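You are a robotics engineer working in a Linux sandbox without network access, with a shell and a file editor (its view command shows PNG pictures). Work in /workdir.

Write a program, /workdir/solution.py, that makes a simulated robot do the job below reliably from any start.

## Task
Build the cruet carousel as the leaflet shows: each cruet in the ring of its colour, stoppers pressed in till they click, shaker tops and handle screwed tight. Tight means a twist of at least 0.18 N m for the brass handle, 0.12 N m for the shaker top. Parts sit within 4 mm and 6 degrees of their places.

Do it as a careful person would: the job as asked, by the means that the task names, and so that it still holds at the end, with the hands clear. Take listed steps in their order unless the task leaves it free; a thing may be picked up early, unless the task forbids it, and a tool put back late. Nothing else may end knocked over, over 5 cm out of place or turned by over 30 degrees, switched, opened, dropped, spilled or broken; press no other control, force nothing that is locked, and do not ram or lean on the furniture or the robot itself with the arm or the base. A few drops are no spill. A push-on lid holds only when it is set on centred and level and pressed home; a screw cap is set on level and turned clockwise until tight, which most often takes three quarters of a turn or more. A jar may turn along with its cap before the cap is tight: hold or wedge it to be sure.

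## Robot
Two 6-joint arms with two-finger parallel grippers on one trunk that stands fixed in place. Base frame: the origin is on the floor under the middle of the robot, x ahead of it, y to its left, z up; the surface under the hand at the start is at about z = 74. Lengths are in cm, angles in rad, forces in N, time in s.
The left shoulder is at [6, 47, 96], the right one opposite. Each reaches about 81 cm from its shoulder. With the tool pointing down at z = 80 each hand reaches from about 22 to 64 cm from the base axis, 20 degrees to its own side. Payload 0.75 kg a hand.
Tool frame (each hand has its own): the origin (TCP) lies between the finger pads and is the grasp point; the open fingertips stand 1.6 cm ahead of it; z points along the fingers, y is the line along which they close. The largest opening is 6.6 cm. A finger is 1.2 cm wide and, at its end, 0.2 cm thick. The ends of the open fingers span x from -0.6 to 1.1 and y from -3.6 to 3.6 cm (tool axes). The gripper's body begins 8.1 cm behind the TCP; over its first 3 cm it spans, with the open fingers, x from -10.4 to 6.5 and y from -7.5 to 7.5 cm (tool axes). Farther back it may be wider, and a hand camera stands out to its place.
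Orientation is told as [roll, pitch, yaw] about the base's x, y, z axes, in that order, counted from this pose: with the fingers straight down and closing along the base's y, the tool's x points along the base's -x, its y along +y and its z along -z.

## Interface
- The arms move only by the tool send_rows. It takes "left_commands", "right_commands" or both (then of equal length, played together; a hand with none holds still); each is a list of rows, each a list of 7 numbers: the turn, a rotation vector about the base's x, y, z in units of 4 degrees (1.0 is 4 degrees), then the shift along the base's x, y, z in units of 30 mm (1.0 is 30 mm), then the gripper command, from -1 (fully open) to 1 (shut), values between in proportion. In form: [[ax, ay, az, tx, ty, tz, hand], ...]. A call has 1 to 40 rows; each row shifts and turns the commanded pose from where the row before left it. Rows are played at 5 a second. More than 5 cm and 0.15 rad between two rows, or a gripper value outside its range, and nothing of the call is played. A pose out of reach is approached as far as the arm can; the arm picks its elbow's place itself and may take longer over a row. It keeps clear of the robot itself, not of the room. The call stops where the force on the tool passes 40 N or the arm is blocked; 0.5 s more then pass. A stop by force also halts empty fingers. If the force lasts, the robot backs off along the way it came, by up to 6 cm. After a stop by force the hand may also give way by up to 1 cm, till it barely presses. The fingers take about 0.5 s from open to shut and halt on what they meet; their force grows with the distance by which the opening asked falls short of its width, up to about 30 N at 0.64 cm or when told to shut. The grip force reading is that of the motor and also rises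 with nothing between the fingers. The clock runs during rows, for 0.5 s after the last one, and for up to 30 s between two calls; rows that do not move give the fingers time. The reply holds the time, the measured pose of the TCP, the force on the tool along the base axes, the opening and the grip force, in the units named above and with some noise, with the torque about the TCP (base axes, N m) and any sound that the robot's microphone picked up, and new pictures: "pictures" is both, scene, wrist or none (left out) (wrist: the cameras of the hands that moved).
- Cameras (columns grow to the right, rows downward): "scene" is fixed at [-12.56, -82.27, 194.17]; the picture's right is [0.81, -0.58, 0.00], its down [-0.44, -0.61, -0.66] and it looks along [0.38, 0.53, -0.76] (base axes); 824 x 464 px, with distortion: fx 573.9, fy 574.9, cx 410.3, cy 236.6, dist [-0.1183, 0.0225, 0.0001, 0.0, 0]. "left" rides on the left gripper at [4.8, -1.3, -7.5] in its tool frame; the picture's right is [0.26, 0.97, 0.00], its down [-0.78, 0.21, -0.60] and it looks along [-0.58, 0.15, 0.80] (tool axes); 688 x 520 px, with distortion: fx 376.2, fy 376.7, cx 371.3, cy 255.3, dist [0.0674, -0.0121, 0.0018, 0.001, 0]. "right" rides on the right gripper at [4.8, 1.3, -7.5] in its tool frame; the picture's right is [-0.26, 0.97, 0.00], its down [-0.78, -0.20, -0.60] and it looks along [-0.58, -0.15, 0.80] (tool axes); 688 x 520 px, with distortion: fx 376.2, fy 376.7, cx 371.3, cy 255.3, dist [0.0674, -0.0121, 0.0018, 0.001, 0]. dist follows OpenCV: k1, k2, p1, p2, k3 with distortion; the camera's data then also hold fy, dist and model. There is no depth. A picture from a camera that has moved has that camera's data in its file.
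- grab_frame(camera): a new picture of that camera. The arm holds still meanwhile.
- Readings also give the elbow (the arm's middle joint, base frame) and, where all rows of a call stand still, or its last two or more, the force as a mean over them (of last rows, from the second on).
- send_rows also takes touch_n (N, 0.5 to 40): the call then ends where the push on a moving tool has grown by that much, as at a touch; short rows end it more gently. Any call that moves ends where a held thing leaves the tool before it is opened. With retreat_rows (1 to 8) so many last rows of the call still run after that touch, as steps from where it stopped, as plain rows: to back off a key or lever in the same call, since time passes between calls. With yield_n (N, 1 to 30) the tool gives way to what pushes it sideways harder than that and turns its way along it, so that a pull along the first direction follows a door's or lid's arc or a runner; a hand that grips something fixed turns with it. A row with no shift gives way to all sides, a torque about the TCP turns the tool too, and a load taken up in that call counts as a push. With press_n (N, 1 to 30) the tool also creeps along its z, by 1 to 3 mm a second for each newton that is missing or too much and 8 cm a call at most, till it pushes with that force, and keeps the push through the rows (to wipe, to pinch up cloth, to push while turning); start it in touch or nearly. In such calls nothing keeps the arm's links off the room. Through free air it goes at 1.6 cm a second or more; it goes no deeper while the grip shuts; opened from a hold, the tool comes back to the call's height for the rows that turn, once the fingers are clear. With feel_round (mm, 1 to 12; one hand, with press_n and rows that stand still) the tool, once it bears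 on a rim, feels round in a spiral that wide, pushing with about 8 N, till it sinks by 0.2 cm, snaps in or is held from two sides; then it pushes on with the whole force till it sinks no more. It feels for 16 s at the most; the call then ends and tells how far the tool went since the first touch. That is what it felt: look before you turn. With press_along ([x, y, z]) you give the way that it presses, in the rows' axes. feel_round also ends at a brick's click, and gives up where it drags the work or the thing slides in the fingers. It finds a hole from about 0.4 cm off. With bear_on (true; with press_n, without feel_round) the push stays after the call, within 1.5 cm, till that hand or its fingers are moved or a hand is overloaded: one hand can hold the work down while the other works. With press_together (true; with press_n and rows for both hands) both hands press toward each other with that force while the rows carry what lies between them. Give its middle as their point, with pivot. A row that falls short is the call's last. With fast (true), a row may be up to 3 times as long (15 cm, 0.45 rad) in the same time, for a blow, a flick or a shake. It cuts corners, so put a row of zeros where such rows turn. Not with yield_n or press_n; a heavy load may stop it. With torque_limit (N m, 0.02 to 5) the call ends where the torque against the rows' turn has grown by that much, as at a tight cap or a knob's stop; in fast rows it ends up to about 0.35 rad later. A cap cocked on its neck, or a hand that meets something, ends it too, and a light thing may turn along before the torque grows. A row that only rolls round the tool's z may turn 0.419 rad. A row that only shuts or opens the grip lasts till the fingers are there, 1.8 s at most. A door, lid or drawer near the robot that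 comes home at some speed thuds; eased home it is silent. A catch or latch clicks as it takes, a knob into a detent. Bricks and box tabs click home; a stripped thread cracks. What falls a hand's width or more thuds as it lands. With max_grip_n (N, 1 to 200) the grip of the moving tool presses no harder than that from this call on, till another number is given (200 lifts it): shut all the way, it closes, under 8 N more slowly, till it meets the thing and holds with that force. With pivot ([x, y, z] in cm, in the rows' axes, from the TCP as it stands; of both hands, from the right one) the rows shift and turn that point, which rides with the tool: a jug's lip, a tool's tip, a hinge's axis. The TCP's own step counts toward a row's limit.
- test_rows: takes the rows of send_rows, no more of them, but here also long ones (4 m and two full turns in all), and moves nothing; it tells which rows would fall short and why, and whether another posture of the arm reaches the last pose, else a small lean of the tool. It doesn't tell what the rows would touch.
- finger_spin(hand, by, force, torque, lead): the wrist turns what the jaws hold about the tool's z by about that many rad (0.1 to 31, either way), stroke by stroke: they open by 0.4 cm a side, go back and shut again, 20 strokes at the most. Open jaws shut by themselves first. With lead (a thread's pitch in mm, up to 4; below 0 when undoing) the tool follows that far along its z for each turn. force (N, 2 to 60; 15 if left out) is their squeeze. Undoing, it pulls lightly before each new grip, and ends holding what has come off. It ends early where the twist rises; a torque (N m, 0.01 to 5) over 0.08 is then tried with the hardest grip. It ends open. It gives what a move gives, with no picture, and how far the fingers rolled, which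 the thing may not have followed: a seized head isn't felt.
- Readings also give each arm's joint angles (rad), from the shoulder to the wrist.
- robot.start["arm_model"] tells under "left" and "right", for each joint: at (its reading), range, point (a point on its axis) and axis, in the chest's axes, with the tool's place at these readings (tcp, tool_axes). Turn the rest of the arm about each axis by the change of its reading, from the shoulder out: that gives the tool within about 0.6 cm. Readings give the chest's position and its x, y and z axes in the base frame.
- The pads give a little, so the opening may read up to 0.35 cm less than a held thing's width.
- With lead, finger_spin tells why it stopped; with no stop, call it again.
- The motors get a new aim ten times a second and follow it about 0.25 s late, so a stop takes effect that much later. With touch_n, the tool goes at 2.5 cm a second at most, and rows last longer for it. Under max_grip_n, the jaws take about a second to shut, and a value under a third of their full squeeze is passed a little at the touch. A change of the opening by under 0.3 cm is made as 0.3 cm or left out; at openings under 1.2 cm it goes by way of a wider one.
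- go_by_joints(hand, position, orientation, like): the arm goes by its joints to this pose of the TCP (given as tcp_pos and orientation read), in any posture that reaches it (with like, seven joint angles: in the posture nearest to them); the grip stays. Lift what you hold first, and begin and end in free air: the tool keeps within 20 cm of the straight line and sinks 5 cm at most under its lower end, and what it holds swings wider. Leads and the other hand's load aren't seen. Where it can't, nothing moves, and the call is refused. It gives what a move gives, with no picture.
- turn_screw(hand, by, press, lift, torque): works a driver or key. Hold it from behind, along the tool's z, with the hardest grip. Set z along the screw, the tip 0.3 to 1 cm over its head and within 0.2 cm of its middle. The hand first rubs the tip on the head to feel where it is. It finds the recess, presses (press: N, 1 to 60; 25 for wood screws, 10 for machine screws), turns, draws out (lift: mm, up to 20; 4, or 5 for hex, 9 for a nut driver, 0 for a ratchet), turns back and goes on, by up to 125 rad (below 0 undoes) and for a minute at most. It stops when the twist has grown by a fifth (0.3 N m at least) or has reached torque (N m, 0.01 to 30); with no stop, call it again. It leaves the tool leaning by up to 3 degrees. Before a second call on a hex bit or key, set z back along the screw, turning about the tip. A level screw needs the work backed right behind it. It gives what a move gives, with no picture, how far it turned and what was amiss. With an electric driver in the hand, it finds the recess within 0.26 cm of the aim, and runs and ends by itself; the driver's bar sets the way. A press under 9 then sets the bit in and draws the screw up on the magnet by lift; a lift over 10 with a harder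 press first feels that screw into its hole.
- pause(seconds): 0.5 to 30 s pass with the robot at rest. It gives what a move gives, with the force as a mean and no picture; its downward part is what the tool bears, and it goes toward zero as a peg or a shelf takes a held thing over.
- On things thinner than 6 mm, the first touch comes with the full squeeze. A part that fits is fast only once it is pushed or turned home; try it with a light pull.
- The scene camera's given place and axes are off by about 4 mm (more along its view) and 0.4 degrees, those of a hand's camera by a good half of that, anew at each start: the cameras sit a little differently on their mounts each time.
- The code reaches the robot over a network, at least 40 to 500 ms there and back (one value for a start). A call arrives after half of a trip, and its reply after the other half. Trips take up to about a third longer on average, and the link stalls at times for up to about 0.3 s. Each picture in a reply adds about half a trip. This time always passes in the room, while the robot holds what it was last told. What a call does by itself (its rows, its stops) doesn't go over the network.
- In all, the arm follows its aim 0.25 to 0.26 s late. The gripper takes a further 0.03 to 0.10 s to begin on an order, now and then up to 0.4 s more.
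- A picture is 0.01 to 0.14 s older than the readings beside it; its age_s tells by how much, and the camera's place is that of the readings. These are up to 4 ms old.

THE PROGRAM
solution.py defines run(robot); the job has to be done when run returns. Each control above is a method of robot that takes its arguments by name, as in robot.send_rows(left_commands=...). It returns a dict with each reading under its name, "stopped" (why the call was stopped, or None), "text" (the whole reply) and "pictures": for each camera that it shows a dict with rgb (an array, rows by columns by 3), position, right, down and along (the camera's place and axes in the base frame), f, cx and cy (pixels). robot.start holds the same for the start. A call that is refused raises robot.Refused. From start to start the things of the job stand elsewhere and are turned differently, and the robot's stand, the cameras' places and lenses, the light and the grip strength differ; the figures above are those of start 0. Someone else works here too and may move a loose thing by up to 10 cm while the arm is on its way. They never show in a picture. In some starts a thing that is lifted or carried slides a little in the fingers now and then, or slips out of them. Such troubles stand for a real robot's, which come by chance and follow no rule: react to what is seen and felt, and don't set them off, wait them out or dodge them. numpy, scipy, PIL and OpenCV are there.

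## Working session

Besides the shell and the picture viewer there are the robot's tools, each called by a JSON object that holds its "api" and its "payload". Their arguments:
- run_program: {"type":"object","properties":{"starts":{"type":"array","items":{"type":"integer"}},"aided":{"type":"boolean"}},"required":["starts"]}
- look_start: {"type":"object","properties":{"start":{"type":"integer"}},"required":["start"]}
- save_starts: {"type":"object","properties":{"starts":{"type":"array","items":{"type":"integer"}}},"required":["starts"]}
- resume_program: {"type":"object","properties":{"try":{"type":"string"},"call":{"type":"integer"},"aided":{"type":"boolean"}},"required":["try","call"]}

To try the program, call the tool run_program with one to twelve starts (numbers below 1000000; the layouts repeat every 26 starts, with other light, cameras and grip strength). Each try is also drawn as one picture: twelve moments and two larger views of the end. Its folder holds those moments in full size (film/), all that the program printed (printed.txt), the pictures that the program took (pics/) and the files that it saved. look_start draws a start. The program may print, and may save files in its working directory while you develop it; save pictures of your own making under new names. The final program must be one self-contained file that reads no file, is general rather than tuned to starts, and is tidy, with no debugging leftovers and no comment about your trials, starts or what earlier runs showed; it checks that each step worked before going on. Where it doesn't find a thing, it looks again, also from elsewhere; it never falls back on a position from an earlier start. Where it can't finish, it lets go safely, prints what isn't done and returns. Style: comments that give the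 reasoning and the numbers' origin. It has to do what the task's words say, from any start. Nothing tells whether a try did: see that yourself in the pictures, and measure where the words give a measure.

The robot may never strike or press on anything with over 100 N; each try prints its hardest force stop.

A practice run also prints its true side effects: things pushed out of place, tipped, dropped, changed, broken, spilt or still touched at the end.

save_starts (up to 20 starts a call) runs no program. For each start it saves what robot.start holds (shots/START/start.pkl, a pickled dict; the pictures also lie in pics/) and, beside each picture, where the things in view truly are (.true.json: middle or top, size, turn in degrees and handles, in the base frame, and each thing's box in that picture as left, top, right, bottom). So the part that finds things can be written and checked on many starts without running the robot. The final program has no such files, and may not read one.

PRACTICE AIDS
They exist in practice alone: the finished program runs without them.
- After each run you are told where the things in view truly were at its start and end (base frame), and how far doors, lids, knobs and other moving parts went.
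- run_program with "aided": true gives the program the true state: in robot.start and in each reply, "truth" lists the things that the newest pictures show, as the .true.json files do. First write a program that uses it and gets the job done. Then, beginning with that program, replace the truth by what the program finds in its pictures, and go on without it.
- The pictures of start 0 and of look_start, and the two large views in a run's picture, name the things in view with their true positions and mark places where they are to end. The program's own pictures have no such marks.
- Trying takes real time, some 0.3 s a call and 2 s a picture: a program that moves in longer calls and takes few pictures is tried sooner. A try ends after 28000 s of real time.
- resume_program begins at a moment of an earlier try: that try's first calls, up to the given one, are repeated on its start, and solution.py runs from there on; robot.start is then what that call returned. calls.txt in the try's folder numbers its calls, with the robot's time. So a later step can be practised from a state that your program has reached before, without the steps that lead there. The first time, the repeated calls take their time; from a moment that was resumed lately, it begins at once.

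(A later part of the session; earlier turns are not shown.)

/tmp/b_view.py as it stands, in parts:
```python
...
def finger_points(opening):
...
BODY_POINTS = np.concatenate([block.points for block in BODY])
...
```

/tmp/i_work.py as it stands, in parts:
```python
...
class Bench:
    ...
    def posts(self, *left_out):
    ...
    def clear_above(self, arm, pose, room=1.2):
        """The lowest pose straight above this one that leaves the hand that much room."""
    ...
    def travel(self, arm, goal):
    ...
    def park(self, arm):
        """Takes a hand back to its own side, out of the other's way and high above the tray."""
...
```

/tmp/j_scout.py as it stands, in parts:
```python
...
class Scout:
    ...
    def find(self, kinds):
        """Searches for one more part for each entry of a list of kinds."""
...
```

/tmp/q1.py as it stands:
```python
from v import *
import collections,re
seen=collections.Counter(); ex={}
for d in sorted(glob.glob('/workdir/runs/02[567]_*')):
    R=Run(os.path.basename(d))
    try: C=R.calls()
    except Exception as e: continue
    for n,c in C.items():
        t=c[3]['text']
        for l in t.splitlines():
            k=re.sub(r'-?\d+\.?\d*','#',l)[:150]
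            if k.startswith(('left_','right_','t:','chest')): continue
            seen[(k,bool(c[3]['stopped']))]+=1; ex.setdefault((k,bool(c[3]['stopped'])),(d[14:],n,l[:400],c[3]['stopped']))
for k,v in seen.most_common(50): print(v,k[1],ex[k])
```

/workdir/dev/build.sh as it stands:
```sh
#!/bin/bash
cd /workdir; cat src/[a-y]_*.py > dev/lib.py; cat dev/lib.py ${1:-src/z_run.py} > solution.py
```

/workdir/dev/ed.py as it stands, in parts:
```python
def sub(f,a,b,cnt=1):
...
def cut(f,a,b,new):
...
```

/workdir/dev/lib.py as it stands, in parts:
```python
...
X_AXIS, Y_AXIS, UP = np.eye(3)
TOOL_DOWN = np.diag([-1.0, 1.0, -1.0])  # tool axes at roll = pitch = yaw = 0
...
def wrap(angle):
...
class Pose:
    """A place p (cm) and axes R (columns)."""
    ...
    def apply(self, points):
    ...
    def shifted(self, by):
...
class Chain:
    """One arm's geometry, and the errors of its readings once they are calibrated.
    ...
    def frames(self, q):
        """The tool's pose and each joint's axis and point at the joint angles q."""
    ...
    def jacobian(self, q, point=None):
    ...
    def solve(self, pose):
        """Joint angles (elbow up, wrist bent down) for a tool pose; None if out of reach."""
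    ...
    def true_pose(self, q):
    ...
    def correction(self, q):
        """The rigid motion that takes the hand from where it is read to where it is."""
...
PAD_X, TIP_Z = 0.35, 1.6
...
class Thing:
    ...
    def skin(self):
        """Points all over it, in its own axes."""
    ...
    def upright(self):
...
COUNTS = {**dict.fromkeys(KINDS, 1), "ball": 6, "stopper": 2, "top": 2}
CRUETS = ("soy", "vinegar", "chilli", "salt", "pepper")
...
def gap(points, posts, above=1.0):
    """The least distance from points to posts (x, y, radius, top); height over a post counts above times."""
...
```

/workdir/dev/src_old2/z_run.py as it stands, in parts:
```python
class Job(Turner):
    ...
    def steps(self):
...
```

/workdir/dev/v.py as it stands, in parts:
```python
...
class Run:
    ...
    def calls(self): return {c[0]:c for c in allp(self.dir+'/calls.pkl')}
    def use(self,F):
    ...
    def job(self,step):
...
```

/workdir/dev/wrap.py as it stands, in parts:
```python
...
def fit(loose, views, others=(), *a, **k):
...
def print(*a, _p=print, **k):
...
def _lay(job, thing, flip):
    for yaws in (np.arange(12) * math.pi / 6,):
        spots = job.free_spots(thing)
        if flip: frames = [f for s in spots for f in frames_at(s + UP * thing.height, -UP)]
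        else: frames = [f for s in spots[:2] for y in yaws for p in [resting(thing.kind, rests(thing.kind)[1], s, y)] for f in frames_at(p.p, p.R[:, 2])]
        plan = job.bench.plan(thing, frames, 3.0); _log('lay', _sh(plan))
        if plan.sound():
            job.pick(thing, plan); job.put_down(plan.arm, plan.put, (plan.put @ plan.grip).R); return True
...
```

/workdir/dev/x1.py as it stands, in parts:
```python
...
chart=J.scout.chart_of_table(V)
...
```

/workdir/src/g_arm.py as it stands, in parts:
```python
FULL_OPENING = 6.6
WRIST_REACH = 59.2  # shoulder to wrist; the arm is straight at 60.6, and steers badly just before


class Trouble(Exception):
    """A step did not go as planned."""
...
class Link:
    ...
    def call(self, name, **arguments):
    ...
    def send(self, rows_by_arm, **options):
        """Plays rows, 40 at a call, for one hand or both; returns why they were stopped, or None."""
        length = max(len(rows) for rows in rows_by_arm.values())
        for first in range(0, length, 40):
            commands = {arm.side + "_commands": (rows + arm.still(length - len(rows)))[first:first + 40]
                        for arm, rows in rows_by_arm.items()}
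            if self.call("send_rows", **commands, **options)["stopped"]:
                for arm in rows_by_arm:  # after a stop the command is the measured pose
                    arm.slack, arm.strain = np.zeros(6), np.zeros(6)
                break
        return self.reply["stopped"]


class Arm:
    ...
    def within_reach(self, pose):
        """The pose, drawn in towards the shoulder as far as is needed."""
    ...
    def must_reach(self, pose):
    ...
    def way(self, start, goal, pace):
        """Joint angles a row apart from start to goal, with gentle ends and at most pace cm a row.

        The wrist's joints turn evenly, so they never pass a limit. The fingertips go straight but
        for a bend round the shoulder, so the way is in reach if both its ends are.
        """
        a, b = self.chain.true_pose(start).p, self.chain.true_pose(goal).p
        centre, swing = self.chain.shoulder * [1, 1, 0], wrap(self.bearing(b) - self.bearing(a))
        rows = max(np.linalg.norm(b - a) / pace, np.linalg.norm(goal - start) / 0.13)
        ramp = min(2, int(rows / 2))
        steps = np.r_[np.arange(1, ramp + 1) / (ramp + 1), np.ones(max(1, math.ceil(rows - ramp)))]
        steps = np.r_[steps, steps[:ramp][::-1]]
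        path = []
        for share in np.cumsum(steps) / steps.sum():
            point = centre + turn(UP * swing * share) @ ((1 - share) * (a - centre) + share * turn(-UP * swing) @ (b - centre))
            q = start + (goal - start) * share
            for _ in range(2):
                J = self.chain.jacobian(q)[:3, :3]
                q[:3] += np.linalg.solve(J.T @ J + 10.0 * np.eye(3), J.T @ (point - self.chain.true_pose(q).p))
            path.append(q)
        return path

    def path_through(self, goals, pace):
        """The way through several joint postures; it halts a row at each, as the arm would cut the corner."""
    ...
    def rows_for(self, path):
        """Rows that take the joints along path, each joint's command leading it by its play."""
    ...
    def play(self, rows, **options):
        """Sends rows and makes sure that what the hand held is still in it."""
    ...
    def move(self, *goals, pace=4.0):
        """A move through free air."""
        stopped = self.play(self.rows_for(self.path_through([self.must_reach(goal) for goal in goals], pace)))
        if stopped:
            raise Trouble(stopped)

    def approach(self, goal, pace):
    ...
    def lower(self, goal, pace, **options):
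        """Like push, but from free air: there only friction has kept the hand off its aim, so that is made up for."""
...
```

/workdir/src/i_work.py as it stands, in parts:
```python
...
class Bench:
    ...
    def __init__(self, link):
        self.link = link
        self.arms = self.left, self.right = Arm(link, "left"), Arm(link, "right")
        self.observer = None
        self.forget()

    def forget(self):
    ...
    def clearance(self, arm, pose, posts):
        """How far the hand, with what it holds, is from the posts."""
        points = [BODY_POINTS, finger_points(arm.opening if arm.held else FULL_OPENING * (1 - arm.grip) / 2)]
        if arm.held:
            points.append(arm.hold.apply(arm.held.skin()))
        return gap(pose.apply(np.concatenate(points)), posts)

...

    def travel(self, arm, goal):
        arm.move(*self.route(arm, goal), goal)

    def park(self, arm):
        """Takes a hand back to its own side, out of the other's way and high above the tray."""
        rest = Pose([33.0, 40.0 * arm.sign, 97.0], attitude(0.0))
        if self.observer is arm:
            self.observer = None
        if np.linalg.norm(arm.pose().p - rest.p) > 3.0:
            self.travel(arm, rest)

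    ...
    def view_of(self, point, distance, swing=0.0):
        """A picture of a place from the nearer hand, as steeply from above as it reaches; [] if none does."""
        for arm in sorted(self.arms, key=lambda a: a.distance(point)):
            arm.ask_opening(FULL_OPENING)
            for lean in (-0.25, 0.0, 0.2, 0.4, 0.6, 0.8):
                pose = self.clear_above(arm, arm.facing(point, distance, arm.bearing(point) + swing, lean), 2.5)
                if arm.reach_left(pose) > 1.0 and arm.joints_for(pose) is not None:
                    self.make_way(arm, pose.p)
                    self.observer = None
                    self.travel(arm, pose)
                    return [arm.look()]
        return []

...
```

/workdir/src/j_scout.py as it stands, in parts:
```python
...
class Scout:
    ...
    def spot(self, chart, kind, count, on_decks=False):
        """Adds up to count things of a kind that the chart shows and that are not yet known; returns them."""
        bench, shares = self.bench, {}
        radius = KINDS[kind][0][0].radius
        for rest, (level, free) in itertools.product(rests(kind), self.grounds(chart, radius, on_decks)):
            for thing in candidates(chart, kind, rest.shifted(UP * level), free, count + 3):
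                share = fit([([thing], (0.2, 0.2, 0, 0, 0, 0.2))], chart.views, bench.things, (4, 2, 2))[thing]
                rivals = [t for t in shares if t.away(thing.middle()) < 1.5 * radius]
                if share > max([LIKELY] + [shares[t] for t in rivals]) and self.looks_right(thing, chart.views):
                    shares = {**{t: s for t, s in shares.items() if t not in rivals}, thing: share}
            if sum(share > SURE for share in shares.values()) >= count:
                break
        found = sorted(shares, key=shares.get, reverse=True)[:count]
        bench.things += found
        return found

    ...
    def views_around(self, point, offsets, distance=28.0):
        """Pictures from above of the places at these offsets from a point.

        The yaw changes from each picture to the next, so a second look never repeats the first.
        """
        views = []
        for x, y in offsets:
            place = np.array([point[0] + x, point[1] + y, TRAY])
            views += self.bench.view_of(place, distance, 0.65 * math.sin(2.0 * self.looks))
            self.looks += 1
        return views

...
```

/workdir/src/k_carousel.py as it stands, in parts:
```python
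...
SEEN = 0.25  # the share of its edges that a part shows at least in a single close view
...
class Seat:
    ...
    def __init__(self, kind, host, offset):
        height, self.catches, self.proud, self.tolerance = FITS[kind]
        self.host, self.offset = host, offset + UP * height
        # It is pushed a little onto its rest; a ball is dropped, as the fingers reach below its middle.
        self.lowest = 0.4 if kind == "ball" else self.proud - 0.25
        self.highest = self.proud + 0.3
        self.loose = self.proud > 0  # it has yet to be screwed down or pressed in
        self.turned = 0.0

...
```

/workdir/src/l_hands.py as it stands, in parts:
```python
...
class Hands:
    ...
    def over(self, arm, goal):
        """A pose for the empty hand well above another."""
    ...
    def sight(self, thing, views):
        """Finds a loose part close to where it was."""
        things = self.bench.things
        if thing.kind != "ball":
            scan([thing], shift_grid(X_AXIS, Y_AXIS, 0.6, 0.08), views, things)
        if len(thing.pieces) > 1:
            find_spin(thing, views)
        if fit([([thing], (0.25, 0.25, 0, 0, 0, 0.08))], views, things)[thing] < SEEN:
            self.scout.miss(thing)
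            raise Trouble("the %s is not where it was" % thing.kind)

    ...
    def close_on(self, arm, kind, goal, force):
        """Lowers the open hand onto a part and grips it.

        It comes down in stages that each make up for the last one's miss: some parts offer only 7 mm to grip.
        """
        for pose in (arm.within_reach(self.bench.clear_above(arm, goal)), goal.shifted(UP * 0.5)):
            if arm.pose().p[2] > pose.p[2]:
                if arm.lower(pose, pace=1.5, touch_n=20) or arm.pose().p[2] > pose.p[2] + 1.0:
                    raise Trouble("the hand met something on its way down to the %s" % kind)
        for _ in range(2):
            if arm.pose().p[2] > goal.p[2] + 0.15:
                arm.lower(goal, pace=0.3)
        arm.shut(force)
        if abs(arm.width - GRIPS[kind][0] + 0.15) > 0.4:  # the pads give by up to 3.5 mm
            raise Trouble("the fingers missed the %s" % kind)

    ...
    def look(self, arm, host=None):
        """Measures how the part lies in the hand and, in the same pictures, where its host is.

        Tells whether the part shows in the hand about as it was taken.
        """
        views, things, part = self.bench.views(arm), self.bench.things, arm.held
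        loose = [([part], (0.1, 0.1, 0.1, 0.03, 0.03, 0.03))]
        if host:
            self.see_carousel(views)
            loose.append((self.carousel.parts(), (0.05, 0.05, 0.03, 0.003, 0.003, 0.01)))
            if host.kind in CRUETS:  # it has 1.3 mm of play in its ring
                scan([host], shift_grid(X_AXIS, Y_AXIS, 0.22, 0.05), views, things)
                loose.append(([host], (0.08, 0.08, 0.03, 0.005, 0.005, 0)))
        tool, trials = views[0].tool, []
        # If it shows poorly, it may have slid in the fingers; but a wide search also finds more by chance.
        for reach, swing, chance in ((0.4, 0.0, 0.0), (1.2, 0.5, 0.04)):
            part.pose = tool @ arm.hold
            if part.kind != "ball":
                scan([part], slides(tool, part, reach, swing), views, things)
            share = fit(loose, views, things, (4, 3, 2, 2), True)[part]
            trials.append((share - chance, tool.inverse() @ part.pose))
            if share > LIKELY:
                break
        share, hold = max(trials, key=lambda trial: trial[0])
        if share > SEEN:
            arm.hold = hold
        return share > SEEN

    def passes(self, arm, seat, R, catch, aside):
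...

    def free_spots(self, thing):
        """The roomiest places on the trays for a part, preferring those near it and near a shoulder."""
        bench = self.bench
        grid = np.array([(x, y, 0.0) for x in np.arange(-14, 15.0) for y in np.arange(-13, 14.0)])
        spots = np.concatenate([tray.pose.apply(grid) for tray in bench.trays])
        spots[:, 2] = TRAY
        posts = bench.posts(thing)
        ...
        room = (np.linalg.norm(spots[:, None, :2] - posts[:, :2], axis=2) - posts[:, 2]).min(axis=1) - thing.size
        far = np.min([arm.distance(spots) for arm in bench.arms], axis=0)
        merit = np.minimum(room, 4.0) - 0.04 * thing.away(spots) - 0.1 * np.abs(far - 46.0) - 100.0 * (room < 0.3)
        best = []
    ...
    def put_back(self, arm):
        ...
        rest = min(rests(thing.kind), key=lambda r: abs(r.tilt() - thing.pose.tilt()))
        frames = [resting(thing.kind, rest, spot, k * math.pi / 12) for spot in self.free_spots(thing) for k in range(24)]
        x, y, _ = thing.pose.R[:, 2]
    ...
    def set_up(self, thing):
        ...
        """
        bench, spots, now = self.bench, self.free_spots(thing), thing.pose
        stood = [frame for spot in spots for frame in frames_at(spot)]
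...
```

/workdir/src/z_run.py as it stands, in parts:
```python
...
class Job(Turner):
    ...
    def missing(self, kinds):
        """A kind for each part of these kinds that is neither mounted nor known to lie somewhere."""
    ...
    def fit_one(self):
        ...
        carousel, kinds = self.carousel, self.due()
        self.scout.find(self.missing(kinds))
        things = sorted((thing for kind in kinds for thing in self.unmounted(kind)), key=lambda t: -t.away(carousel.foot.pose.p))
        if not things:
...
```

```bash
cd /workdir/dev; echo $PYTHONPATH; PYTHONPATH=.:$PYTHONPATH python /tmp/q1.py
```

```text
7752 False ('025_start0', 1, "right joints allow a turn about the tool's z of: [1.92, -4.189]", None)
7094 False ('025_start0', 1, "left joints allow a turn about the tool's z of: [3.142, -2.967]", None)
6560 False ('025_start0', 2, 'taken', None)
3037 False ('025_start24', 61, 'stops so far: 1', None)
56 True ('025_start1', 305, "left joints allow a turn about the tool's z of: [5.061, -1.047]", 'stopped in row 12 (left hand): the torque grew by the amount asked; the commanded pose is now the measured one')
50 True ('025_start1', 305, 'stopped in row 12 (left hand): the torque grew by the amount asked; the commanded pose is now the measured one', 'stopped in row 12 (left hand): the torque grew by the amount asked; the commanded pose is now the measured one')
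19 True ('025_start0', 327, "right joints allow a turn about the tool's z of: [5.76, -0.349]", 'stopped in row 3 (right hand): the torque grew by the amount asked; the commanded pose is now the measured one')
15 False ('025_start1', 612, 'heard: snap', None)
13 True ('025_start24', 60, 'stops so far: 1', 'stopped in row 6 (left hand): the arm was blocked; the commanded pose is now the measured one')
9 True ('025_start0', 327, 'stopped in row 3 (right hand): the torque grew by the amount asked; the commanded pose is now the measured one', 'stopped in row 3 (right hand): the torque grew by the amount asked; the commanded pose is now the measured one')
4 True ('025_start3', 367, 'stopped in row 9 (left hand): the held thing left the tool; the commanded pose is now the measured one', 'stopped in row 9 (left hand): the held thing left the tool; the commanded pose is now the measured one')
4 True ('026_start19', 61, 'stopped in row 8 (right hand): the arm was blocked; the commanded pose is now the measured one', 'stopped in row 8 (right hand): the arm was blocked; the commanded pose is now the measured one')
4 False ('027_start3', 703, 'right hand out of reach, approached as far as the arm can: row 3 (row 3: the arm would meet the other arm; short by 2.3 cm and 0.035 rad)', None)
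3 True ('025_start0', 412, 'stopped in row 5 (right hand): the held thing left the tool; the commanded pose is now the measured one', 'stopped in row 5 (right hand): the held thing left the tool; the commanded pose is now the measured one')
3 True ('027_start12', 693, "stopped in row 4 (right hand): the force on the tool changed by as much as was asked; the commanded pose now lies on the row's line, as far along as the tool got", "stopped in row 4 (right hand): the force on the tool changed by as much as was asked; the commanded pose now lies on the row's line, as far along as the tool got")
2 True ('025_start24', 60, 'stopped in row 6 (left hand): the arm was blocked; the commanded pose is now the measured one', 'stopped in row 6 (left hand): the arm was blocked; the commanded pose is now the measured one')
1 False ('025_start1', 519, "left hand out of reach, approached as far as the arm can: row 1 (row 1: the arm can't take that pose from this posture; short by 0.0 cm and 0.052 rad)", None)
1 False ('025_start19', 355, 'left hand out of reach, approached as far as the arm can: row 2 (row 2: joint 2 at its end (1 is at the shoulder); short by 0.4 cm and 0.035 rad)', None)
1 False ('026_start0', 63, "right hand out of reach, approached as far as the arm can: row 1 (row 1: the arm can't take that pose from this posture; short by 0.0 cm and 0.052 rad)", None)
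1 False ('027_start7', 346, 'right hand out of reach, approached as far as the arm can: row 25 (row 25: the arm is stretched; short by 0.3 cm and 0.122 rad)', None)
1 False ('027_start7', 353, 'right hand out of reach, approached as far as the arm can: row 5 (row 5: joint 3 at its end (1 is at the shoulder); short by 0.4 cm and 0.017 rad)', None)
```

```bash
cd /workdir/dev; cat > /tmp/q2.py <<'E'
from v import *
R=Run('027_start3'); C=R.calls()
for n in (702,703,704): print(n,C[n][1],{k:(len(v) if isinstance(v,list) else v) for k,v in C[n][2].items()}); print(C[n][3]['text'][:900]); print()
E
PYTHONPATH=.:$PYTHONPATH python /tmp/q2.py; ./lg 027.3 680 730 | grep -v fit
```

```text
702 grab_frame {'camera': 'right'}
taken

703 send_rows {'right_commands': 16}
t: 1266.3
left_tcp_pos: [38.17, -1.83, 84.75]
left_orientation: [0.004, 0.005, 1.356]
left_wrist_force: [2.0, -2.4, -3.0]
left_ft_torque: [-0.16, -0.11, 0.03]
left_grip_width: 6.24
left_finger_force: 0.0
left_joint angles: [0.986, 1.007, 0.0, 0.639, 0.007, 1.494, 2.342]
left_elbow: [21.8, 23.2, 107.0]
right_tcp_pos: [24.6, 1.13, 91.47]
right_orientation: [-0.026, -0.48, 0.338]
right_wrist_force: [1.7, 9.3, -1.0]
right_ft_torque: [-0.1, -0.07, -0.01]
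right_grip_width: 4.88
right_finger_force: 0.0
right_joint angles: [1.36, 0.461, 0.0, 1.485, -0.501, 1.012, 1.257]
right_elbow: [9.89, -28.7, 120.23]
right hand out of reach, approached as far as the arm can: row 3 (row 3: the arm would meet the other arm; short by 2.3 cm and 0.035 rad)
right joints allow a turn about the tool's z of: [1.745, -4.189]
chest position: [0.02, 0.01, 95.97]
chest axes: [[1.0, 0.0, 0.0], [0.0, 1.0, 0.0], [0.0, 0.0,

704 grab_frame {'camera': 'right'}
taken

 680 1222.7 .measure stopper True off [-1. -0.3 1.4] tilt 0.4
 680 1222.7 <hover_over [-0.14 -0.04 0.08] 
 681 1225.1 .shut w 0.00 grip 24.5
 682 1226.9 .approach R miss [0.1 1.7 3.3] F [-0.3 0.2 1.7] z 90.06
 683 1228.8 .approach R miss [-1.2 0.7 -0. ] F [-2.6 -4.8 1. ] z 90.06
 684 1230.4 .bear R miss [-1.1 -0.7 -2. ] F [-1.2 -1. 14.2] n 1 f 10 w 0.00 tw -0.008
 685 1232.1 .bear R miss [-2. -1.8 -3. ] F [-1.1 -0.5 17.8] n 1 f 15 w 0.00 tw -0.034
 686 1233.8 !! heard: snap
 686 1233.8 .bear R miss [-1.3 -3. -3.7] F [ 0.9 4.7 23.9] n 1 f 20 w 0.00 tw 0.031
 688 1236.0 == STEP 27 mount a top cpu 94 MB 294 min 44.0
 688 1236.0 >bring_round seat[35.48 6.83 83.24] R
 688 1236.0 >spin_stroke 1.41
 688 1236.0 <spin_stroke stroke(1.41 l pepper 1.41 [35.83 6.83 82.18]/0.00) 
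 688 1236.0 >hover_over L pepper[35.48 6.83 78.58] [21] 5.60
 690 1245.3 .watch R[21.34 3.39 92.29]/0.57
 693 1249.2 <hover_over [-0.16 -0.09 0.05] 
 694 1252.2 .push L miss [-0.1 1.6 -0.5] F [0.8 0.2 2. ] z 82.83
 695 1253.2 .push L miss [ 0.4 0.1 -0.7] F [-4.2 7.6 0.8] z 82.33
 696 1254.8 .shut w 3.83 grip 32.7
 702 1263.5 >mount top[ 42.03 -26.63 74.5 ] seat[37.79 -1.62 83.27] plan(2.18 r 0.00)
 702 1263.5 >pick top[ 42.03 -26.63 74.5 ] plan(2.18 r 0.00)
 704 1266.3 >miss top[ 42.03 -26.63 74.5 ]
 704 1266.3 PRINT Looking again, since the top is not where it was.
 704 1266.3 == STEP 28 check cpu 98 MB 294 min 45.4
 716 1286.8 .measure handle True off [ 0.1 0.1 -0.4] tilt 0.2
 716 1286.8 .measure pepper True off [ 0.4 -0.3 -1. ] tilt 0.9
 716 1286.8 .measure salt True off [ 0. -0.2 -0.9] tilt 0.3
 716 1286.8 .measure lid True off [ 0.6 1.3 -0.5] tilt 0.3
 716 1286.8 .measure top False off [0.5 0.1 4.9] tilt 0.7
 716 1286.8 .measure top False off [0.1 0.2 6. ] tilt 0.8
 716 1286.8 == STEP 29 mount a top cpu 100 MB 294 min 46.0
 724 1300.2 >spot v top 1
 724 1300.2 <spot [top[ 42.03 -26.64 74.5 ]] 
 724 1300.2 >mount top[ 42.03 -26.64 74.5 ] seat[37.8 -1.61 83.24] plan(2.19 r 0.00)
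 724 1300.2 >pick top[ 42.03 -26.64 74.5 ] plan(2.19 r 0.00)
 727 1306.4 .push R miss [1.3 0.5 2.6] F [ 1.4 -0.7 3.1] z 78.90
 728 1307.9 .push R miss [-0.4 0. -0.2] F [1.5 0.4 2.8] z 76.90
 729 1309.0 .push R miss [-0.8 -2.1 -0.6] F [-4.4 -3.2 3.3] z 76.40
 730 1310.5 .shut w 3.27 grip 32.9
```

```bash
cd /workdir/dev; python tops2.py 027_ | cut -c1-330; python tops.py 027_ | cut -c1-300
```

```text
027_start11 832 meas 7.1 grip tip 10.9 6.4(0)
027_start11 850 meas 4. grip tip 4.7 1.6(9) 0.9(8) 1.2(13) 1.2(13) 0.6(7) 0.6(10) 0.2(18) 0.1(10)
027_start11 872 meas 2. grip tip 3.8 -0.9(6) -0.8(11) -0.7(16) -0.6(22) -0.7(25) -0.7(24) -0.6(31) -0.7(25) -0.6(23) -0.7(25)
027_start11 930 meas 6.7 grip tip 8.9 0.2(7)
027_start11 954 meas 4.6 grip tip 5.8 1.9(8) 0.3(4) 0.6(9) 0.5(16) 0.6(18) 0.2(20) 0.2(19) 0.1(18) 0.1(20) 0.0(25) -0.1(26) 0.1(25)
027_start19 931 meas 6.3 grip tip 8.5 2.6(7)
027_start19 953 meas 4.7 grip tip 5.7 0.9(9) 0.7(14) 0.7(19) 0.7(19) 0.5(24) 0.5(26) 0.8(24) 0.5(23) 0.5(23) 0.5(17) 0.4(18)
027_start19 996 meas 5.3 grip tip 9.8 3.3(2)
027_start2 723 meas 7. grip tip 7.4 1.6(8)
027_start2 745 meas 2.8 grip tip 5.7 1.9(2) 1.1(8) 1.1(21) 1.0(17) 0.8(23) 0.7(19) 0.7(26) 0.8(29) 0.7(27) 0.7(25) 0.7(30)
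027_start2 790 meas 6.1 grip tip 8.4 1.3(3)
027_start2 811 meas 4.6 grip tip 5.6 1.1(9) 0.8(8) 0.5(29) 0.4(25) 0.4(28) 0.4(20) 0.5(31) 0.5(34) 0.4(29) 0.4(34)
027_start20 717 meas 6.8 grip tip 8.6 2.6(4)
027_start20 740 meas 4.1 grip tip 7.0 4.1(14) 3.5(9) 3.0(23) 2.9(20) 2.7(18) 2.6(22) 2.5(26) 2.5(21) 2.3(14) 1.9(18) 1.7(21) 1.6(30)
027_start20 786 meas 6. grip tip 10.5 5.3(4)
027_start20 806 meas 4.4 grip tip 5.0 0.1(19) -0.1(23) -0.1(26) -0.1(33) -0.0(30) 0.1(28) 0.1(30) 0.0(34) 0.0(29)
027_start3 755 meas 6.9 grip tip 9.3 4.2(4)
027_start3 779 meas 4. grip tip 5.8 0.6(8) -0.6(11) -0.5(12) -0.4(16) -0.5(19) -0.8(23) -0.6(29) -0.6(23) -0.5(27) -0.6(25) -0.9(24) -0.9(19)
027_start3 883 meas 5.7 grip tip 8.4 2.9(5)
027_start3 904 meas 3.9 grip tip 5.4 1.0(6) -0.0(8) -0.5(20) -0.6(26) -0.5(30) -0.5(28) -0.5(25) -0.5(28) -0.5(23) -0.7(27)
027_start6 730 meas 7.1 grip tip 10.2 5.1(-3)
027_start6 750 meas 2.2 grip tip 4.1 1.1(17) 1.0(21) 1.0(18) 0.8(23) 0.8(25) 0.9(20) 0.8(25) 1.0(25) 0.9(25)
027_start6 796 meas 6.2 grip tip 9.6 4.7(5)
027_start6 817 meas 5. grip tip 8.4 4.9(9) 3.9(2) 1.4(20) 1.2(18) 1.2(24) 1.2(25) 1.2(24) 1.2(21) 1.2(21) 1.1(23)
027_start11 pepp (hand 298 shaker 8 platter 4) (hand 297 shaker 65 platter 6) (hand 39 shaker 35 platter 6) net 526 [6, 11, 16, 22, 26, 24, 31, 25, 24, 25]
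027_start19 salt (hand 298 shaker 6 platter 2) (hand 248 shaker 32 platter 6) net 507 [10, 14, 20, 20, 24, 26, 24, 23, 23, 18, 18]
027_start2 pepp (hand 297 shaker 1 platter -1) (hand 268 shaker 42 platter 6) net 522 [3, 8, 21, 18, 23, 19, 27, 30, 28, 26, 30]
027_start2 salt (hand 297 shaker 0 platter 0) (hand 263 shaker 37 platter 2) net 524 [9, 9, 29, 25, 29, 21, 31, 34, 29, 34]
027_start20 pepp (hand 297 shaker 3 platter 0) (hand 270 shaker 29 platter 6) net 536 [14, 10, 24, 20, 18, 22, 26, 22, 14, 18, 21, 30]
027_start20 salt (hand 298 shaker -1 platter -3) (hand 239 shaker 112 platter 0) net 426 [19, 23, 26, 33, 30, 28, 31, 34, 30]
027_start3 pepp (hand 297 shaker 4 platter 2) (hand 252 shaker 32 platter 4) net 513 [9, 11, 12, 16, 19, 24, 29, 24, 27, 26, 24, 19]
027_start3 salt (hand 297 shaker 8 platter 2) (hand 263 shaker 30 platter 3) net 522 [6, 9, 20, 27, 30, 29, 26, 29, 23, 28]
027_start6 pepp (hand 298 shaker 1 platter 0) (hand 239 shaker 52 platter 7) net 484 [17, 21, 18, 23, 25, 21, 25, 25, 26]
027_start6 salt (hand 297 shaker 0 platter -4) (hand 264 shaker 24 platter -1) net 537 [9, 2, 21, 19, 25, 25, 24, 22, 22, 23]
```

```bash
cd /workdir/dev; ls ../runs/027_start20 ../runs/027_start20/film; cat ../runs/027_start20/printed.txt | tail -20; cat > /tmp/q3.py <<'E'
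from v import *
R=Run('027_start20'); C=R.calls()
for n in range(803,822):
    t=C[n][3].get('truth')
    print(n,C[n][1],t and [(x['name'],x['yaw']) for x in t if 'shaker' in x['name']])
print([x['name'] for x in C[803][3]['truth']] if C[803][3].get('truth') else None)
E
PYTHONPATH=.:$PYTHONPATH python /tmp/q3.py
```

```text
../runs/027_start20:
calls.pkl
calls.txt
film
film.png
fits.pkl
log.txt
pics
printed.txt
solution.py
st
views.pkl

../runs/027_start20/film:
00_0s.png
01_43s.png
02_131s.png
03_187s.png
04_269s.png
05_387s.png
06_482s.png
07_667s.png
08_918s.png
09_1129s.png
10_1320s.png
11_1547s.png
[825] The carousel is built.
803 send_rows [('salt shaker', -51.0), ('pepper shaker', -155.0)]
804 send_rows [('salt shaker', -54.0), ('pepper shaker', -155.0)]
805 send_rows [('salt shaker', -58.0), ('pepper shaker', -155.0)]
806 send_rows [('salt shaker', -62.0), ('pepper shaker', -155.0)]
807 send_rows [('salt shaker', -62.0), ('pepper shaker', -154.0)]
808 send_rows [('salt shaker', -62.0), ('pepper shaker', -155.0)]
809 send_rows [('salt shaker', -62.0), ('pepper shaker', -155.0)]
810 send_rows [('salt shaker', -62.0), ('pepper shaker', -155.0)]
811 send_rows [('salt shaker', -62.0), ('pepper shaker', -155.0)]
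812 send_rows [('salt shaker', -62.0), ('pepper shaker', -155.0)]
813 send_rows [('salt shaker', -62.0), ('pepper shaker', -155.0)]
814 send_rows [('salt shaker', -62.0), ('pepper shaker', -155.0)]
815 send_rows [('salt shaker', -62.0), ('pepper shaker', -155.0)]
816 grab_frame [('salt shaker', -62.0), ('pepper shaker', -155.0)]
817 send_rows [('salt shaker', -62.0), ('pepper shaker', -155.0)]
818 grab_frame [('salt shaker', -62.0), ('pepper shaker', -155.0)]
819 send_rows [('salt shaker', -62.0), ('pepper shaker', -155.0)]
820 grab_frame [('salt shaker', -62.0), ('pepper shaker', -155.0)]
821 send_rows [('salt shaker', -62.0), ('pepper shaker', -155.0)]
['carousel foot', 'ball cage', 'steel ball', 'steel ball', 'steel ball', 'steel ball', 'steel ball', 'steel ball', 'bamboo platter', 'brass collar', 'soy bottle', 'vinegar bottle', 'chilli pot', 'chilli pot lid', 'salt shaker', 'pepper shaker']
```

```bash
cd /workdir/dev; cat > tops.py <<'E'
# per turning call on a top: hand angle, shaker's true turn, net angle, fingertip height over the seat plane, twist
from v import *
import re
for name in sys.argv[1:]:
  for d in sorted(glob.glob(f'/workdir/runs/{name}*')):
    R=Run(os.path.basename(d))
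    if not R.fits: continue
    C=R.calls(); L=open(d+'/log.txt').read().splitlines(); R.use(R.fits[-1]); kind=None
    def pose(n,side):
        r=C[n][3]; q=np.array(r[side+'_joint angles'])[Chain.JOINTS]
        return R.C[side].correction(q)@Pose(r[side+'_tcp_pos'],Rotation.from_euler('xyz',r[side+'_orientation']).as_matrix()@TOOL_DOWN)
    def shaker(n,p):
        T=[t for t in C[n][3].get('truth') or [] if 'shaker' in t['name']]
        return min(T,key=lambda t:np.hypot(*(np.array(t['centre'][:2])-p[:2]))) if T else dict(name='?',yaw=0)
    nets={}
    for l in L:
        m=re.search(r'>screw (\w+)\[(.*?)\]',l)
        if m: kind=m.group(1)
        if kind!='top': continue
        n=int(l.split()[0]) if l.split() and l.split()[0].isdigit() else 0
        if '.shut' in l: last=first=n; out=[]
        m=re.search(r'\.bear (\w) .* f (\d+) w (\S+) tw (\S+)',l)
        if m:
            side={'L':'left','R':'right'}[m.group(1)]; a,b=pose(last,side),pose(n,side); f=m.group(2)
            dh=(math.degrees(math.atan2(a.R[1,1],a.R[0,1])-math.atan2(b.R[1,1],b.R[0,1]))+20)%360-20
            s0,s1=shaker(last,a.p),shaker(n,a.p); ds=(s0['yaw']-s1['yaw']+60)%360-60; k=s1['name'][:4]
            nets[k]=nets.get(k,0)+dh-ds; last=n
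            out.append('%.0f/%.0f z%.1f t%d'%(nets[k],ds,10*(b.apply(UP*TIP_Z)[2]-83.26),100*float(m.group(4))))
        if '.turn' in l and out:
            print(d[14:],n,k,'f'+f,'z%.1f |'%(10*(pose(first,side).apply(UP*TIP_Z)[2]-83.26)),', '.join(out),'DONE' if 'loose False' in l else '')
            if 'loose False' in l: kind=None
E
python tops.py 027_start20 027_start6 027_start2
```

```text
027_start20 717 pepp f10 z8.6 | 294/3 z2.6 t4 
027_start20 740 pepp f22 z7.0 | 498/4 z4.1 t14, 502/0 z3.5 t9, 524/1 z3.0 t23, 527/1 z2.9 t20, 529/2 z2.7 t18, 532/1 z2.6 t22, 534/2 z2.5 t26, 534/4 z2.5 t21, 534/4 z2.3 t14, 533/5 z1.9 t18, 534/3 z1.7 t21, 536/2 z1.6 t30 DONE
027_start20 786 salt f10 z10.5 | 298/0 z5.3 t4 
027_start20 806 salt f18 z5.0 | 416/90 z0.1 t19, 418/1 z-0.1 t23, 421/1 z-0.1 t26, 422/3 z-0.1 t33, 422/4 z-0.0 t30, 423/3 z0.1 t28, 423/3 z0.1 t30, 424/4 z0.0 t34, 424/4 z0.0 t29 DONE
027_start6 730 pepp f10 z10.2 | 297/1 z5.1 t-3 
027_start6 750 pepp f20 z4.1 | 474/31 z1.1 t17, 476/2 z1.0 t21, 478/2 z1.0 t18, 480/2 z0.8 t23, 481/3 z0.8 t25, 482/3 z0.9 t20, 483/3 z0.8 t25, 483/4 z1.0 t25, 484/2 z0.9 t25 DONE
027_start6 796 salt f10 z9.6 | 296/1 z4.7 t5 
027_start6 817 salt f20 z8.4 | 505/1 z4.9 t9, 508/1 z3.9 t2, 529/1 z1.4 t20, 531/2 z1.2 t18, 534/1 z1.2 t24, 535/3 z1.2 t25, 535/4 z1.2 t24, 535/4 z1.2 t21, 535/4 z1.2 t21, 536/4 z1.1 t23 DONE
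027_start2 723 pepp f10 z7.4 | 297/0 z1.6 t8 
027_start2 745 pepp f20 z5.7 | 502/5 z1.9 t2, 505/0 z1.1 t8, 518/10 z1.1 t21, 521/2 z1.0 t17, 522/2 z0.8 t23, 522/5 z0.7 t19, 522/3 z0.7 t26, 522/4 z0.8 t29, 523/3 z0.7 t27, 522/5 z0.7 t25, 522/4 z0.7 t30 DONE
027_start2 790 salt f10 z8.4 | 296/1 z1.3 t3 
027_start2 811 salt f19 z5.6 | 504/1 z1.1 t9, 507/1 z0.8 t8, 521/9 z0.5 t29, 523/2 z0.4 t25, 524/3 z0.4 t28, 524/4 z0.4 t20, 524/4 z0.5 t31, 525/3 z0.5 t34, 525/4 z0.4 t29, 525/4 z0.4 t34 DONE
027_start20 717 pepp f10 z8.6 | 294/3 z2.6 t4 
027_start20 740 pepp f22 z7.0 | 498/4 z4.1 t14, 502/0 z3.5 t9, 524/1 z3.0 t23, 527/1 z2.9 t20, 529/2 z2.7 t18, 532/1 z2.6 t22, 534/2 z2.5 t26, 534/4 z2.5 t21, 534/4 z2.3 t14, 533/5 z1.9 t18, 534/3 z1.7 t21, 536/2 z1.6 t30 DONE
027_start20 786 salt f10 z10.5 | 298/0 z5.3 t4 
027_start20 806 salt f18 z5.0 | 416/90 z0.1 t19, 418/1 z-0.1 t23, 421/1 z-0.1 t26, 422/3 z-0.1 t33, 422/4 z-0.0 t30, 423/3 z0.1 t28, 423/3 z0.1 t30, 424/4 z0.0 t34, 424/4 z0.0 t29 DONE
```

```bash
cd /workdir/dev; sed -n 1,60p ../src/b_view.py; cat > /tmp/q4.py <<'E'
from v import *
for d in sorted(glob.glob('/workdir/runs/027_*')):
    R=Run(os.path.basename(d)); C=R.calls(); out=[]
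    def q(n,s): return np.array(C[n][3][s+'_joint angles'])[Chain.JOINTS]
    def pts(s,qq):
        T,ax,P=R.C[s].frames(qq)
        return T.apply(np.r_[BODY_POINTS,finger_points(5.0)]), np.r_[np.linspace(P[2],P[4],10),np.linspace(P[4],T.p-T.R[:,2]*11,4)]
    last=None
    for n,c in C.items():
        if c[1]!='send_rows': continue
        if last:
            best=[99,99,99]
            for f in (np.linspace(0,1,9) if max(np.abs(q(n,s)-q(last,s))[:3].max() for s in('left','right'))>.15 else [1]):
                (a,la),(b,lb)=[pts(s,q(last,s)*(1-f)+f*q(n,s)) for s in('left','right')]
                ta=cKDTree(a)
                best=np.minimum(best,[ta.query(b)[0].min(),min(ta.query(lb)[0].min(),cKDTree(b).query(la)[0].min()),cKDTree(la).query(lb)[0].min()])
            if best[0]<4 or best[1]<8 or 'other arm' in c[3]['text']: out.append('%d%s%s'%(n,np.round(best,1),'BLOCK' if 'other arm' in c[3]['text'] else ''))
        last=n
    print(d[14:],len(out),' '.join(out[:14]))
E
PYTHONPATH=.:$PYTHONPATH python /tmp/q4.py
```

```text
class Block:
    """A convex piece of the hand, lofted through rectangles (x0, x1, y0, y1, z)."""

    def __init__(self, spacing, *slices):
        corners = [(x, y, z) for x0, x1, y0, y1, z in slices for x in (x0, x1) for y in (y0, y1)]
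        self.planes = np.unique(ConvexHull(corners).equations.round(5), axis=0)
        points = []
        for a, b in zip(np.array(slices), np.array(slices[1:])):
            for x0, x1, y0, y1, z in np.linspace(a, b, int(abs(b[4] - a[4]) / spacing) + 2):
                xs, ys = (np.linspace(u, v, int((v - u) / spacing) + 2) for u, v in ((x0, x1), (y0, y1)))
                points += [(x, y, z) for x in xs for y in ys if x in (x0, x1) or y in (y0, y1) or z == slices[0][4]]
        self.points = np.array(points)


# The hand in tool axes (cm). A finger's y counts outward from its pad: a blade that widens from
# the tip, then its thick root. Finger sizes are read off the hand camera's pictures; those of the
# palm, the camera's stalk and the housing opposite to it are from the robot's description.
PAD_X, TIP_Z = 0.35, 1.6
FINGER = [Block(0.6, (-0.25, 0.95, 0.0, 0.2, TIP_Z), (-1.7, 2.7, 0.2, 2.0, -4.8)),
          Block(1.2, (-1.7, 2.7, 0.3, 2.2, -4.8), (-2.3, 3.2, 0.4, 2.2, -5.5), (-2.3, 3.2, 0.4, 2.2, -6.4),
                (-1.8, 1.8, 0.4, 2.2, -8.1))]
BODY = [Block(1.6, (-2.8, 2.8, -7.5, 7.5, -8.1), (-3.5, 3.5, -7.5, 7.5, -11.5)),
        Block(2.5, (-3.5, 3.5, -3.5, 3.5, -11.5), (-3.5, 3.5, -3.5, 3.5, -23.0)),
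        Block(1.2, (2.5, 6.5, -2.8, 2.8, -6.6), (2.5, 6.5, -2.8, 2.8, -10.5)),
        Block(1.8, (-10.4, -2.8, -2.8, 2.8, -10.0), (-10.4, -2.8, -2.8, 2.8, -16.0))]


def finger_hulls(opening):
    return [np.c_[block.planes[:, :3] * [1.0, sign, 1.0], block.planes[:, 3] - block.planes[:, 1] * opening / 2]
            for sign in (1.0, -1.0) for block in FINGER]


def hand_hulls(opening):
    return finger_hulls(opening) + [block.planes for block in BODY]


def finger_points(opening):
    one = np.concatenate([block.points for block in FINGER]) + [0.0, opening / 2, 0.0]
    return np.r_[one, one * [1.0, -1.0, 1.0]]


BODY_POINTS = np.concatenate([block.points for block in BODY])


def hull_blocks(planes, points, eye, margin):
    """Whether the sight lines from points to eye pass through the hull, grown by margin."""
    a = points @ planes[:, :3].T + planes[:, 3] - margin
    b = eye @ planes[:, :3].T + planes[:, 3] - margin
    with np.errstate(divide="ignore", invalid="ignore"):
        t = a / (a - b)
    enter = np.where(a > 0, np.where(b > 0, 2.0, t), 0.0).max(axis=1)
    leave = np.where((a <= 0) & (b > 0), t, 1.0).min(axis=1)
    return enter < leave


class View:
    """A picture with its camera; the camera's pose follows the arm's calibration."""

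027_start11 4 239[ 3.6  9.4 18.8] 754[ 8.6  7.3 15.2] 757[ 8.6  7.3 15.2] 804[ 3.8  9.6 19.1]
027_start12 0 
027_start19 62 204[ 3.4 11.7 22.1] 211[ 3.2 10.7 18.6] 364[ 3.9  8.8 17.9] 365[ 4.   8.8 18. ] 366[ 4.   8.8 18. ] 367[ 3.6  9.4 19.1] 379[ 3.7 11.8 22.5] 382[ 3.7 11.8 22.5] 388[ 3.9  8.8 18.1] 389[ 3.9  8.8 18.1] 390[ 3.9  8.8 18.1] 391[ 3.6  9.7 19.5] 394[ 3.8 11.8 22.5] 401[ 3.7  9.9 19.7]
027_start2 2 491[ 2.1  9.1 19. ] 631[ 0.7  7.4 17.4]
027_start20 0 
027_start3 25 577[ 1.5  9.2 19.2] 697[ 6.4  7.2 16.9] 698[ 7.5  7.2 16.9] 699[ 7.4  7.2 16.8] 700[ 7.6  7.  17.1] 703[ 4.4  4.8 15.3]BLOCK 705[ 4.4  4.9 15.3] 706[ 4.3  5.  15.6] 707[ 4.4  5.  15.6] 708[ 4.4  5.  15.6] 709[ 4.4  5.  15.6]BLOCK 710[ 0.2  5.  15.6] 712[ 0.2  5.3 14.6] 802[ 6.3  6.7 16.9]
027_start6 1 195[ 1.9  8.  17.9]
027_start7 2 346[ 2.7 10.7 20.2] 349[ 3.2 12.2 21.9]
027_start8 0 
027_start9 125 54[ 4.  12.5 21.9] 84[ 3.1 11.  20. ] 85[ 3.2 11.3 20.3] 88[ 3.6 11.1 20.2] 178[ 1.2  8.3 18.1] 340[ 2.9  8.5 17.1] 341[ 2.4  7.6 16. ] 342[ 2.3  7.6 16.1] 343[ 2.3  7.6 16.1] 344[ 3.3  8.2 17.3] 351[ 3.3  9.2 17.8] 352[ 2.8  8.6 17. ] 353[ 3.   8.3 17. ] 361[ 3.1  9.  17.5]
```

```bash
cd /workdir/dev; cp -r ../src src_old3; cat > /tmp/e1.py <<'E'
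from ed import *
# 1 clearance of the empty hand: any opening
cut('i_work.py','        """How far the hand, with what it holds, is from the posts."""','        return gap(pose.apply(np.concatenate(points)), posts)',
'''        """How far the hand is from the posts: with what it holds, or empty at any opening, as that may change on the way."""
        if arm.held:
            points = [BODY_POINTS, finger_points(arm.opening), arm.hold.apply(arm.held.skin())]
        else:
            points = [BODY_POINTS] + [finger_points(opening) for opening in (0.0, FULL_OPENING / 2, FULL_OPENING)]
''')
# 2 elbow floor
sub('g_arm.py','''            for _ in range(2):
                J = self.chain.jacobian(q)[:3, :3]
                q[:3] += np.linalg.solve(J.T @ J + 10.0 * np.eye(3), J.T @ (point - self.chain.true_pose(q).p))
''','''            for _ in range(3):
                free = [0, 1, 2] if q[2] > straightest else [0, 1, 4]
                J = self.chain.jacobian(q)[:3, free]
                q[free] += np.linalg.solve(J.T @ J + 10.0 * np.eye(3), J.T @ (point - self.chain.true_pose(q).p))
                q[2] = max(q[2], straightest)
''')
sub('g_arm.py','''        path = []
        for share in np.cumsum(steps) / steps.sum():''','''        path, straightest = [], min(start[2], goal[2], ELBOW_AT_REACH) - 0.01
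        for share in np.cumsum(steps) / steps.sum():''')
sub('g_arm.py','''        for a bend round the shoulder, so the way is in reach if both its ends are.
''','''        for a bend round the shoulder, so the way is in reach if both its ends are. Where the elbow
        would come near to straight, and might flip over, the wrist makes up for it.
''')
sub('g_arm.py','''steers badly just before
''','''steers badly just before
ELBOW_AT_REACH = 0.62  # the elbow's angle there
''')
# 3 rows that fall short
sub('g_arm.py','''            if self.call("send_rows", **commands, **options)["stopped"]:
                for arm in rows_by_arm:  # after a stop the command is the measured pose
''','''            answer = self.call("send_rows", **commands, **options)
            if answer["stopped"] or "out of reach" in answer["text"]:
                for arm in rows_by_arm:  # after that the command is the measured pose
''')
sub('g_arm.py','''        stopped = self.play(self.rows_for(self.path_through([self.must_reach(goal) for goal in goals], pace)))
        if stopped:
            raise Trouble(stopped)
''','''        stopped = self.play(self.rows_for(self.path_through([self.must_reach(goal) for goal in goals], pace)))
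        if stopped or np.linalg.norm(self.pose().p - goals[-1].p) > 3.0:  # friction accounts for half of that
            raise Trouble(stopped or "the %s hand fell short of its goal" % self.side)
''')
sub('i_work.py','''    def travel(self, arm, goal):
''','''    def travel(self, arm, goal):
        other = self.other(arm)
        if self.observer is arm:
            self.observer = None
            # Where the hands have crossed, the one that came last has to leave first.
            if (arm.pose().p[1] - other.pose().p[1]) * arm.sign < 10.0:
                self.park(other)
''')
sub('i_work.py','''        if self.observer is arm:
            self.observer = None
        if np.linalg.norm(arm.pose().p - rest.p) > 3.0:
''','''        if np.linalg.norm(arm.pose().p - rest.p) > 3.0:
''')
sub('i_work.py','''                    self.observer = None
                    self.travel(arm, pose)
''','''                    self.travel(arm, pose)
                    self.observer = None
''')
# 4 close_on
cut('l_hands.py','''        for pose in (arm.within_reach(self.bench.clear_above(arm, goal)), goal.shifted(UP * 0.5)):''','''        for _ in range(2):
            if arm.pose().p[2] > goal.p[2] + 0.15:''',
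'''        for pose in (arm.within_reach(self.bench.clear_above(arm, goal)), goal.shifted(UP * 0.5)):
            # The joints' friction can pass for a touch, but not three times over.
            if arm.pose().p[2] > pose.p[2] and all(arm.lower(pose, pace=1.5, touch_n=20) or arm.pose().p[2] > pose.p[2] + 1.0
                                                   for _ in range(3)):
                raise Trouble("the hand met something on its way down to the %s" % kind)
''')
# 5 balls
sub('l_hands.py','''        if fit([([thing], (0.25, 0.25, 0, 0, 0, 0.08))], views, things)[thing] < SEEN:
''','''        # The hand may shade a ball's glint; if it has gone, the fingers will tell.
        if fit([([thing], (0.25, 0.25, 0, 0, 0, 0.08))], views, things)[thing] < SEEN and thing.kind != "ball":
''')
sub('l_hands.py','''            arm.hold = hold
        return share > SEEN
''','''            arm.hold = hold
        return share > SEEN or part.kind == "ball"
''')
sub('l_hands.py','''    def free_spots(self, thing):
        """The roomiest places on the trays for a part, preferring those near it and near a shoulder."""''','''    def free_spots(self, thing, arms):
        """The roomiest places on the trays for a part, preferring those near it and in easy reach of one of the arms."""''')
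sub('l_hands.py','for arm in bench.arms], axis=0)\n        merit','for arm in arms], axis=0)\n        merit')
sub('l_hands.py','for spot in self.free_spots(thing) for k','for spot in self.free_spots(thing, [arm]) for k')
sub('l_hands.py','bench, spots, now = self.bench, self.free_spots(thing), thing.pose','bench, spots, now = self.bench, self.free_spots(thing, self.bench.arms), thing.pose')
sub('/workdir/dev/wrap.py','job.free_spots(thing)','job.free_spots(thing, job.bench.arms)')
# 8 searches
sub('j_scout.py','''                share = fit([([thing], (0.2, 0.2, 0, 0, 0, 0.2))], chart.views, bench.things, (4, 2, 2))[thing]
''','''                reaches = (4, 2, 2) if thing.upright() else (8, 5, 3, 2, 2)  # a lying one's yaw is known to 8 degrees only
                share = fit([([thing], (0.2, 0.2, 0, 0, 0, 0.2))], chart.views, bench.things, reaches)[thing]
''')
sub('z_run.py','''        self.scout.find(self.missing(kinds))
''','''        if self.missing(kinds):  # what else is missing may lie in the way
            self.scout.find(self.missing(COUNTS))
''')
# 9
sub('k_carousel.py','''        self.highest = self.proud + 0.3
''','''        # From above, heights err by up to 4 mm; a cruet that has caught on its ring stands 8 mm high.
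        self.highest = self.proud + (0.5 if kind in CRUETS else 0.3)
''')
sub('j_scout.py','''distance, 0.65 * math.sin(2.0 * self.looks))''','''distance, 1.3 * (self.looks * 0.382 % 1 - 0.5))''')
sub('j_scout.py','''The yaw changes from each picture to the next, so a second look never repeats the first.''','''The yaw goes on by the golden section from picture to picture, so a second look never repeats the first.''')
E
PYTHONPATH=.:$PYTHONPATH python /tmp/e1.py; cat x1.py x2.py; grep -n "observer" ../src/*.py
```

```text
from v import *
import lib
R=Run('027_start12'); J=R.job(28); R.use([f for f in R.fits if max(v[0] for v in f['views'])<=807][-1])
print([(t.kind,np.round(t.pose.p,1)) for t in J.bench.things])
V=[R.view(n) for n in R.meta if 766<n<=807]; print(len(V))
chart=J.scout.chart_of_table(V)
true=np.array([53.3,-27.0,76.5])
for rest in rests('vinegar')[1:2]:
  for level,free in J.scout.grounds(chart,2.0,True)[:1]:
    i,j=np.searchsorted(chart.xs,53.3),np.searchsorted(chart.ys,-27); print('free',free[i,j])
    for t in candidates(chart,'vinegar',rest.shifted(UP*level),free,4):
        s=fit([([t],(0.2,0.2,0,0,0,0.2))],V,J.bench.things,(4,2,2))[t]; print(np.round(t.middle(),1),np.round(t.pose.R[:,2],2),'%.2f'%s,J.scout.looks_right(t,V), colour_gap(t.colours(V,J.bench.things),'vinegar'))
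near=sorted([v for v in V if v.may_show(true,0)],key=lambda v:np.linalg.norm(v.pose.p-true))[:4]
ims=[zoom(v,true,8,320,J.bench.things) for v in near]
V,T,L=R.snap(704)
soy=[t for t in J.bench.things if t.kind=='soy'][0]
F=[f for f in R.fits if max(v[0] for v in f['views'])<=704][-1]
ims+=[zoom(v,soy.middle(),6,320,T) for v in V]
cv2.imwrite('/workdir/v/a.png',mont(ims,4))
from v import *
import lib
ims=[]
for name,step,a,b,true in (('027_start12',28,766,807,[53.3,-27.0,76.5]),('027_start12',30,817,870,[53.3,-27.0,76.5]),('027_start9',25,748,788,[52.6,-37.1,76.5])):
  R=Run(name); J=R.job(step); R.use([f for f in R.fits if max(v[0] for v in f['views'])<=b][-1])
  V=[R.view(n) for n in R.meta if a<n<=b][:19]; true=np.array(true)
  chart=Chart(V,true[:2]-10,true[:2]+10)
  rest=rests('vinegar')[1]
  level,free=J.scout.grounds(chart,2.0,True)[0]
  t,=candidates(chart,'vinegar',rest.shifted(UP*level),free,1); p0=t.pose
  print(name,np.round(t.middle(),2),np.round(t.pose.R[:,2],2))
  for mode in ('old','wide','scan'):
    t.pose=p0; t0=time.process_time()
    if mode=='scan':
        arm=t.pose.p-t.middle()
        tw=np.concatenate([shift_grid(X_AXIS,Y_AXIS,0.5,0.1)+np.r_[np.cross(UP*s,arm),UP*s] for s in np.arange(-5,6)*0.03])
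        scan([t],tw,V,J.bench.things)
    s=fit([([t],(0.2,0.2,0,0,0,0.2))],V,J.bench.things,(8,5,3,2,2) if mode=='wide' else (4,2,2))[t]; print('  ',mode,np.round(t.middle(),2),np.round(t.pose.R[:,2],2),'%.2f'%s,'%.1fs'%(time.process_time()-t0))
  near=sorted([v for v in V if v.may_show(true,0)],key=lambda v:-len(t.outline(v)[0]))[:4]
  ims+=[zoom(v,true,5,320,[t]) for v in near]
cv2.imwrite('/workdir/v/a.png',mont(ims,4))
../src/i_work.py:12:        self.observer = None
../src/i_work.py:70:        if self.observer is arm:
../src/i_work.py:71:            self.observer = None
../src/i_work.py:117:        self.observer = arm
../src/i_work.py:122:        if self.observer is self.other(arm):
../src/i_work.py:123:            views.append(self.observer.look())
../src/i_work.py:138:                    self.observer = None
../src/l_hands.py:182:        bench.observer = None
```

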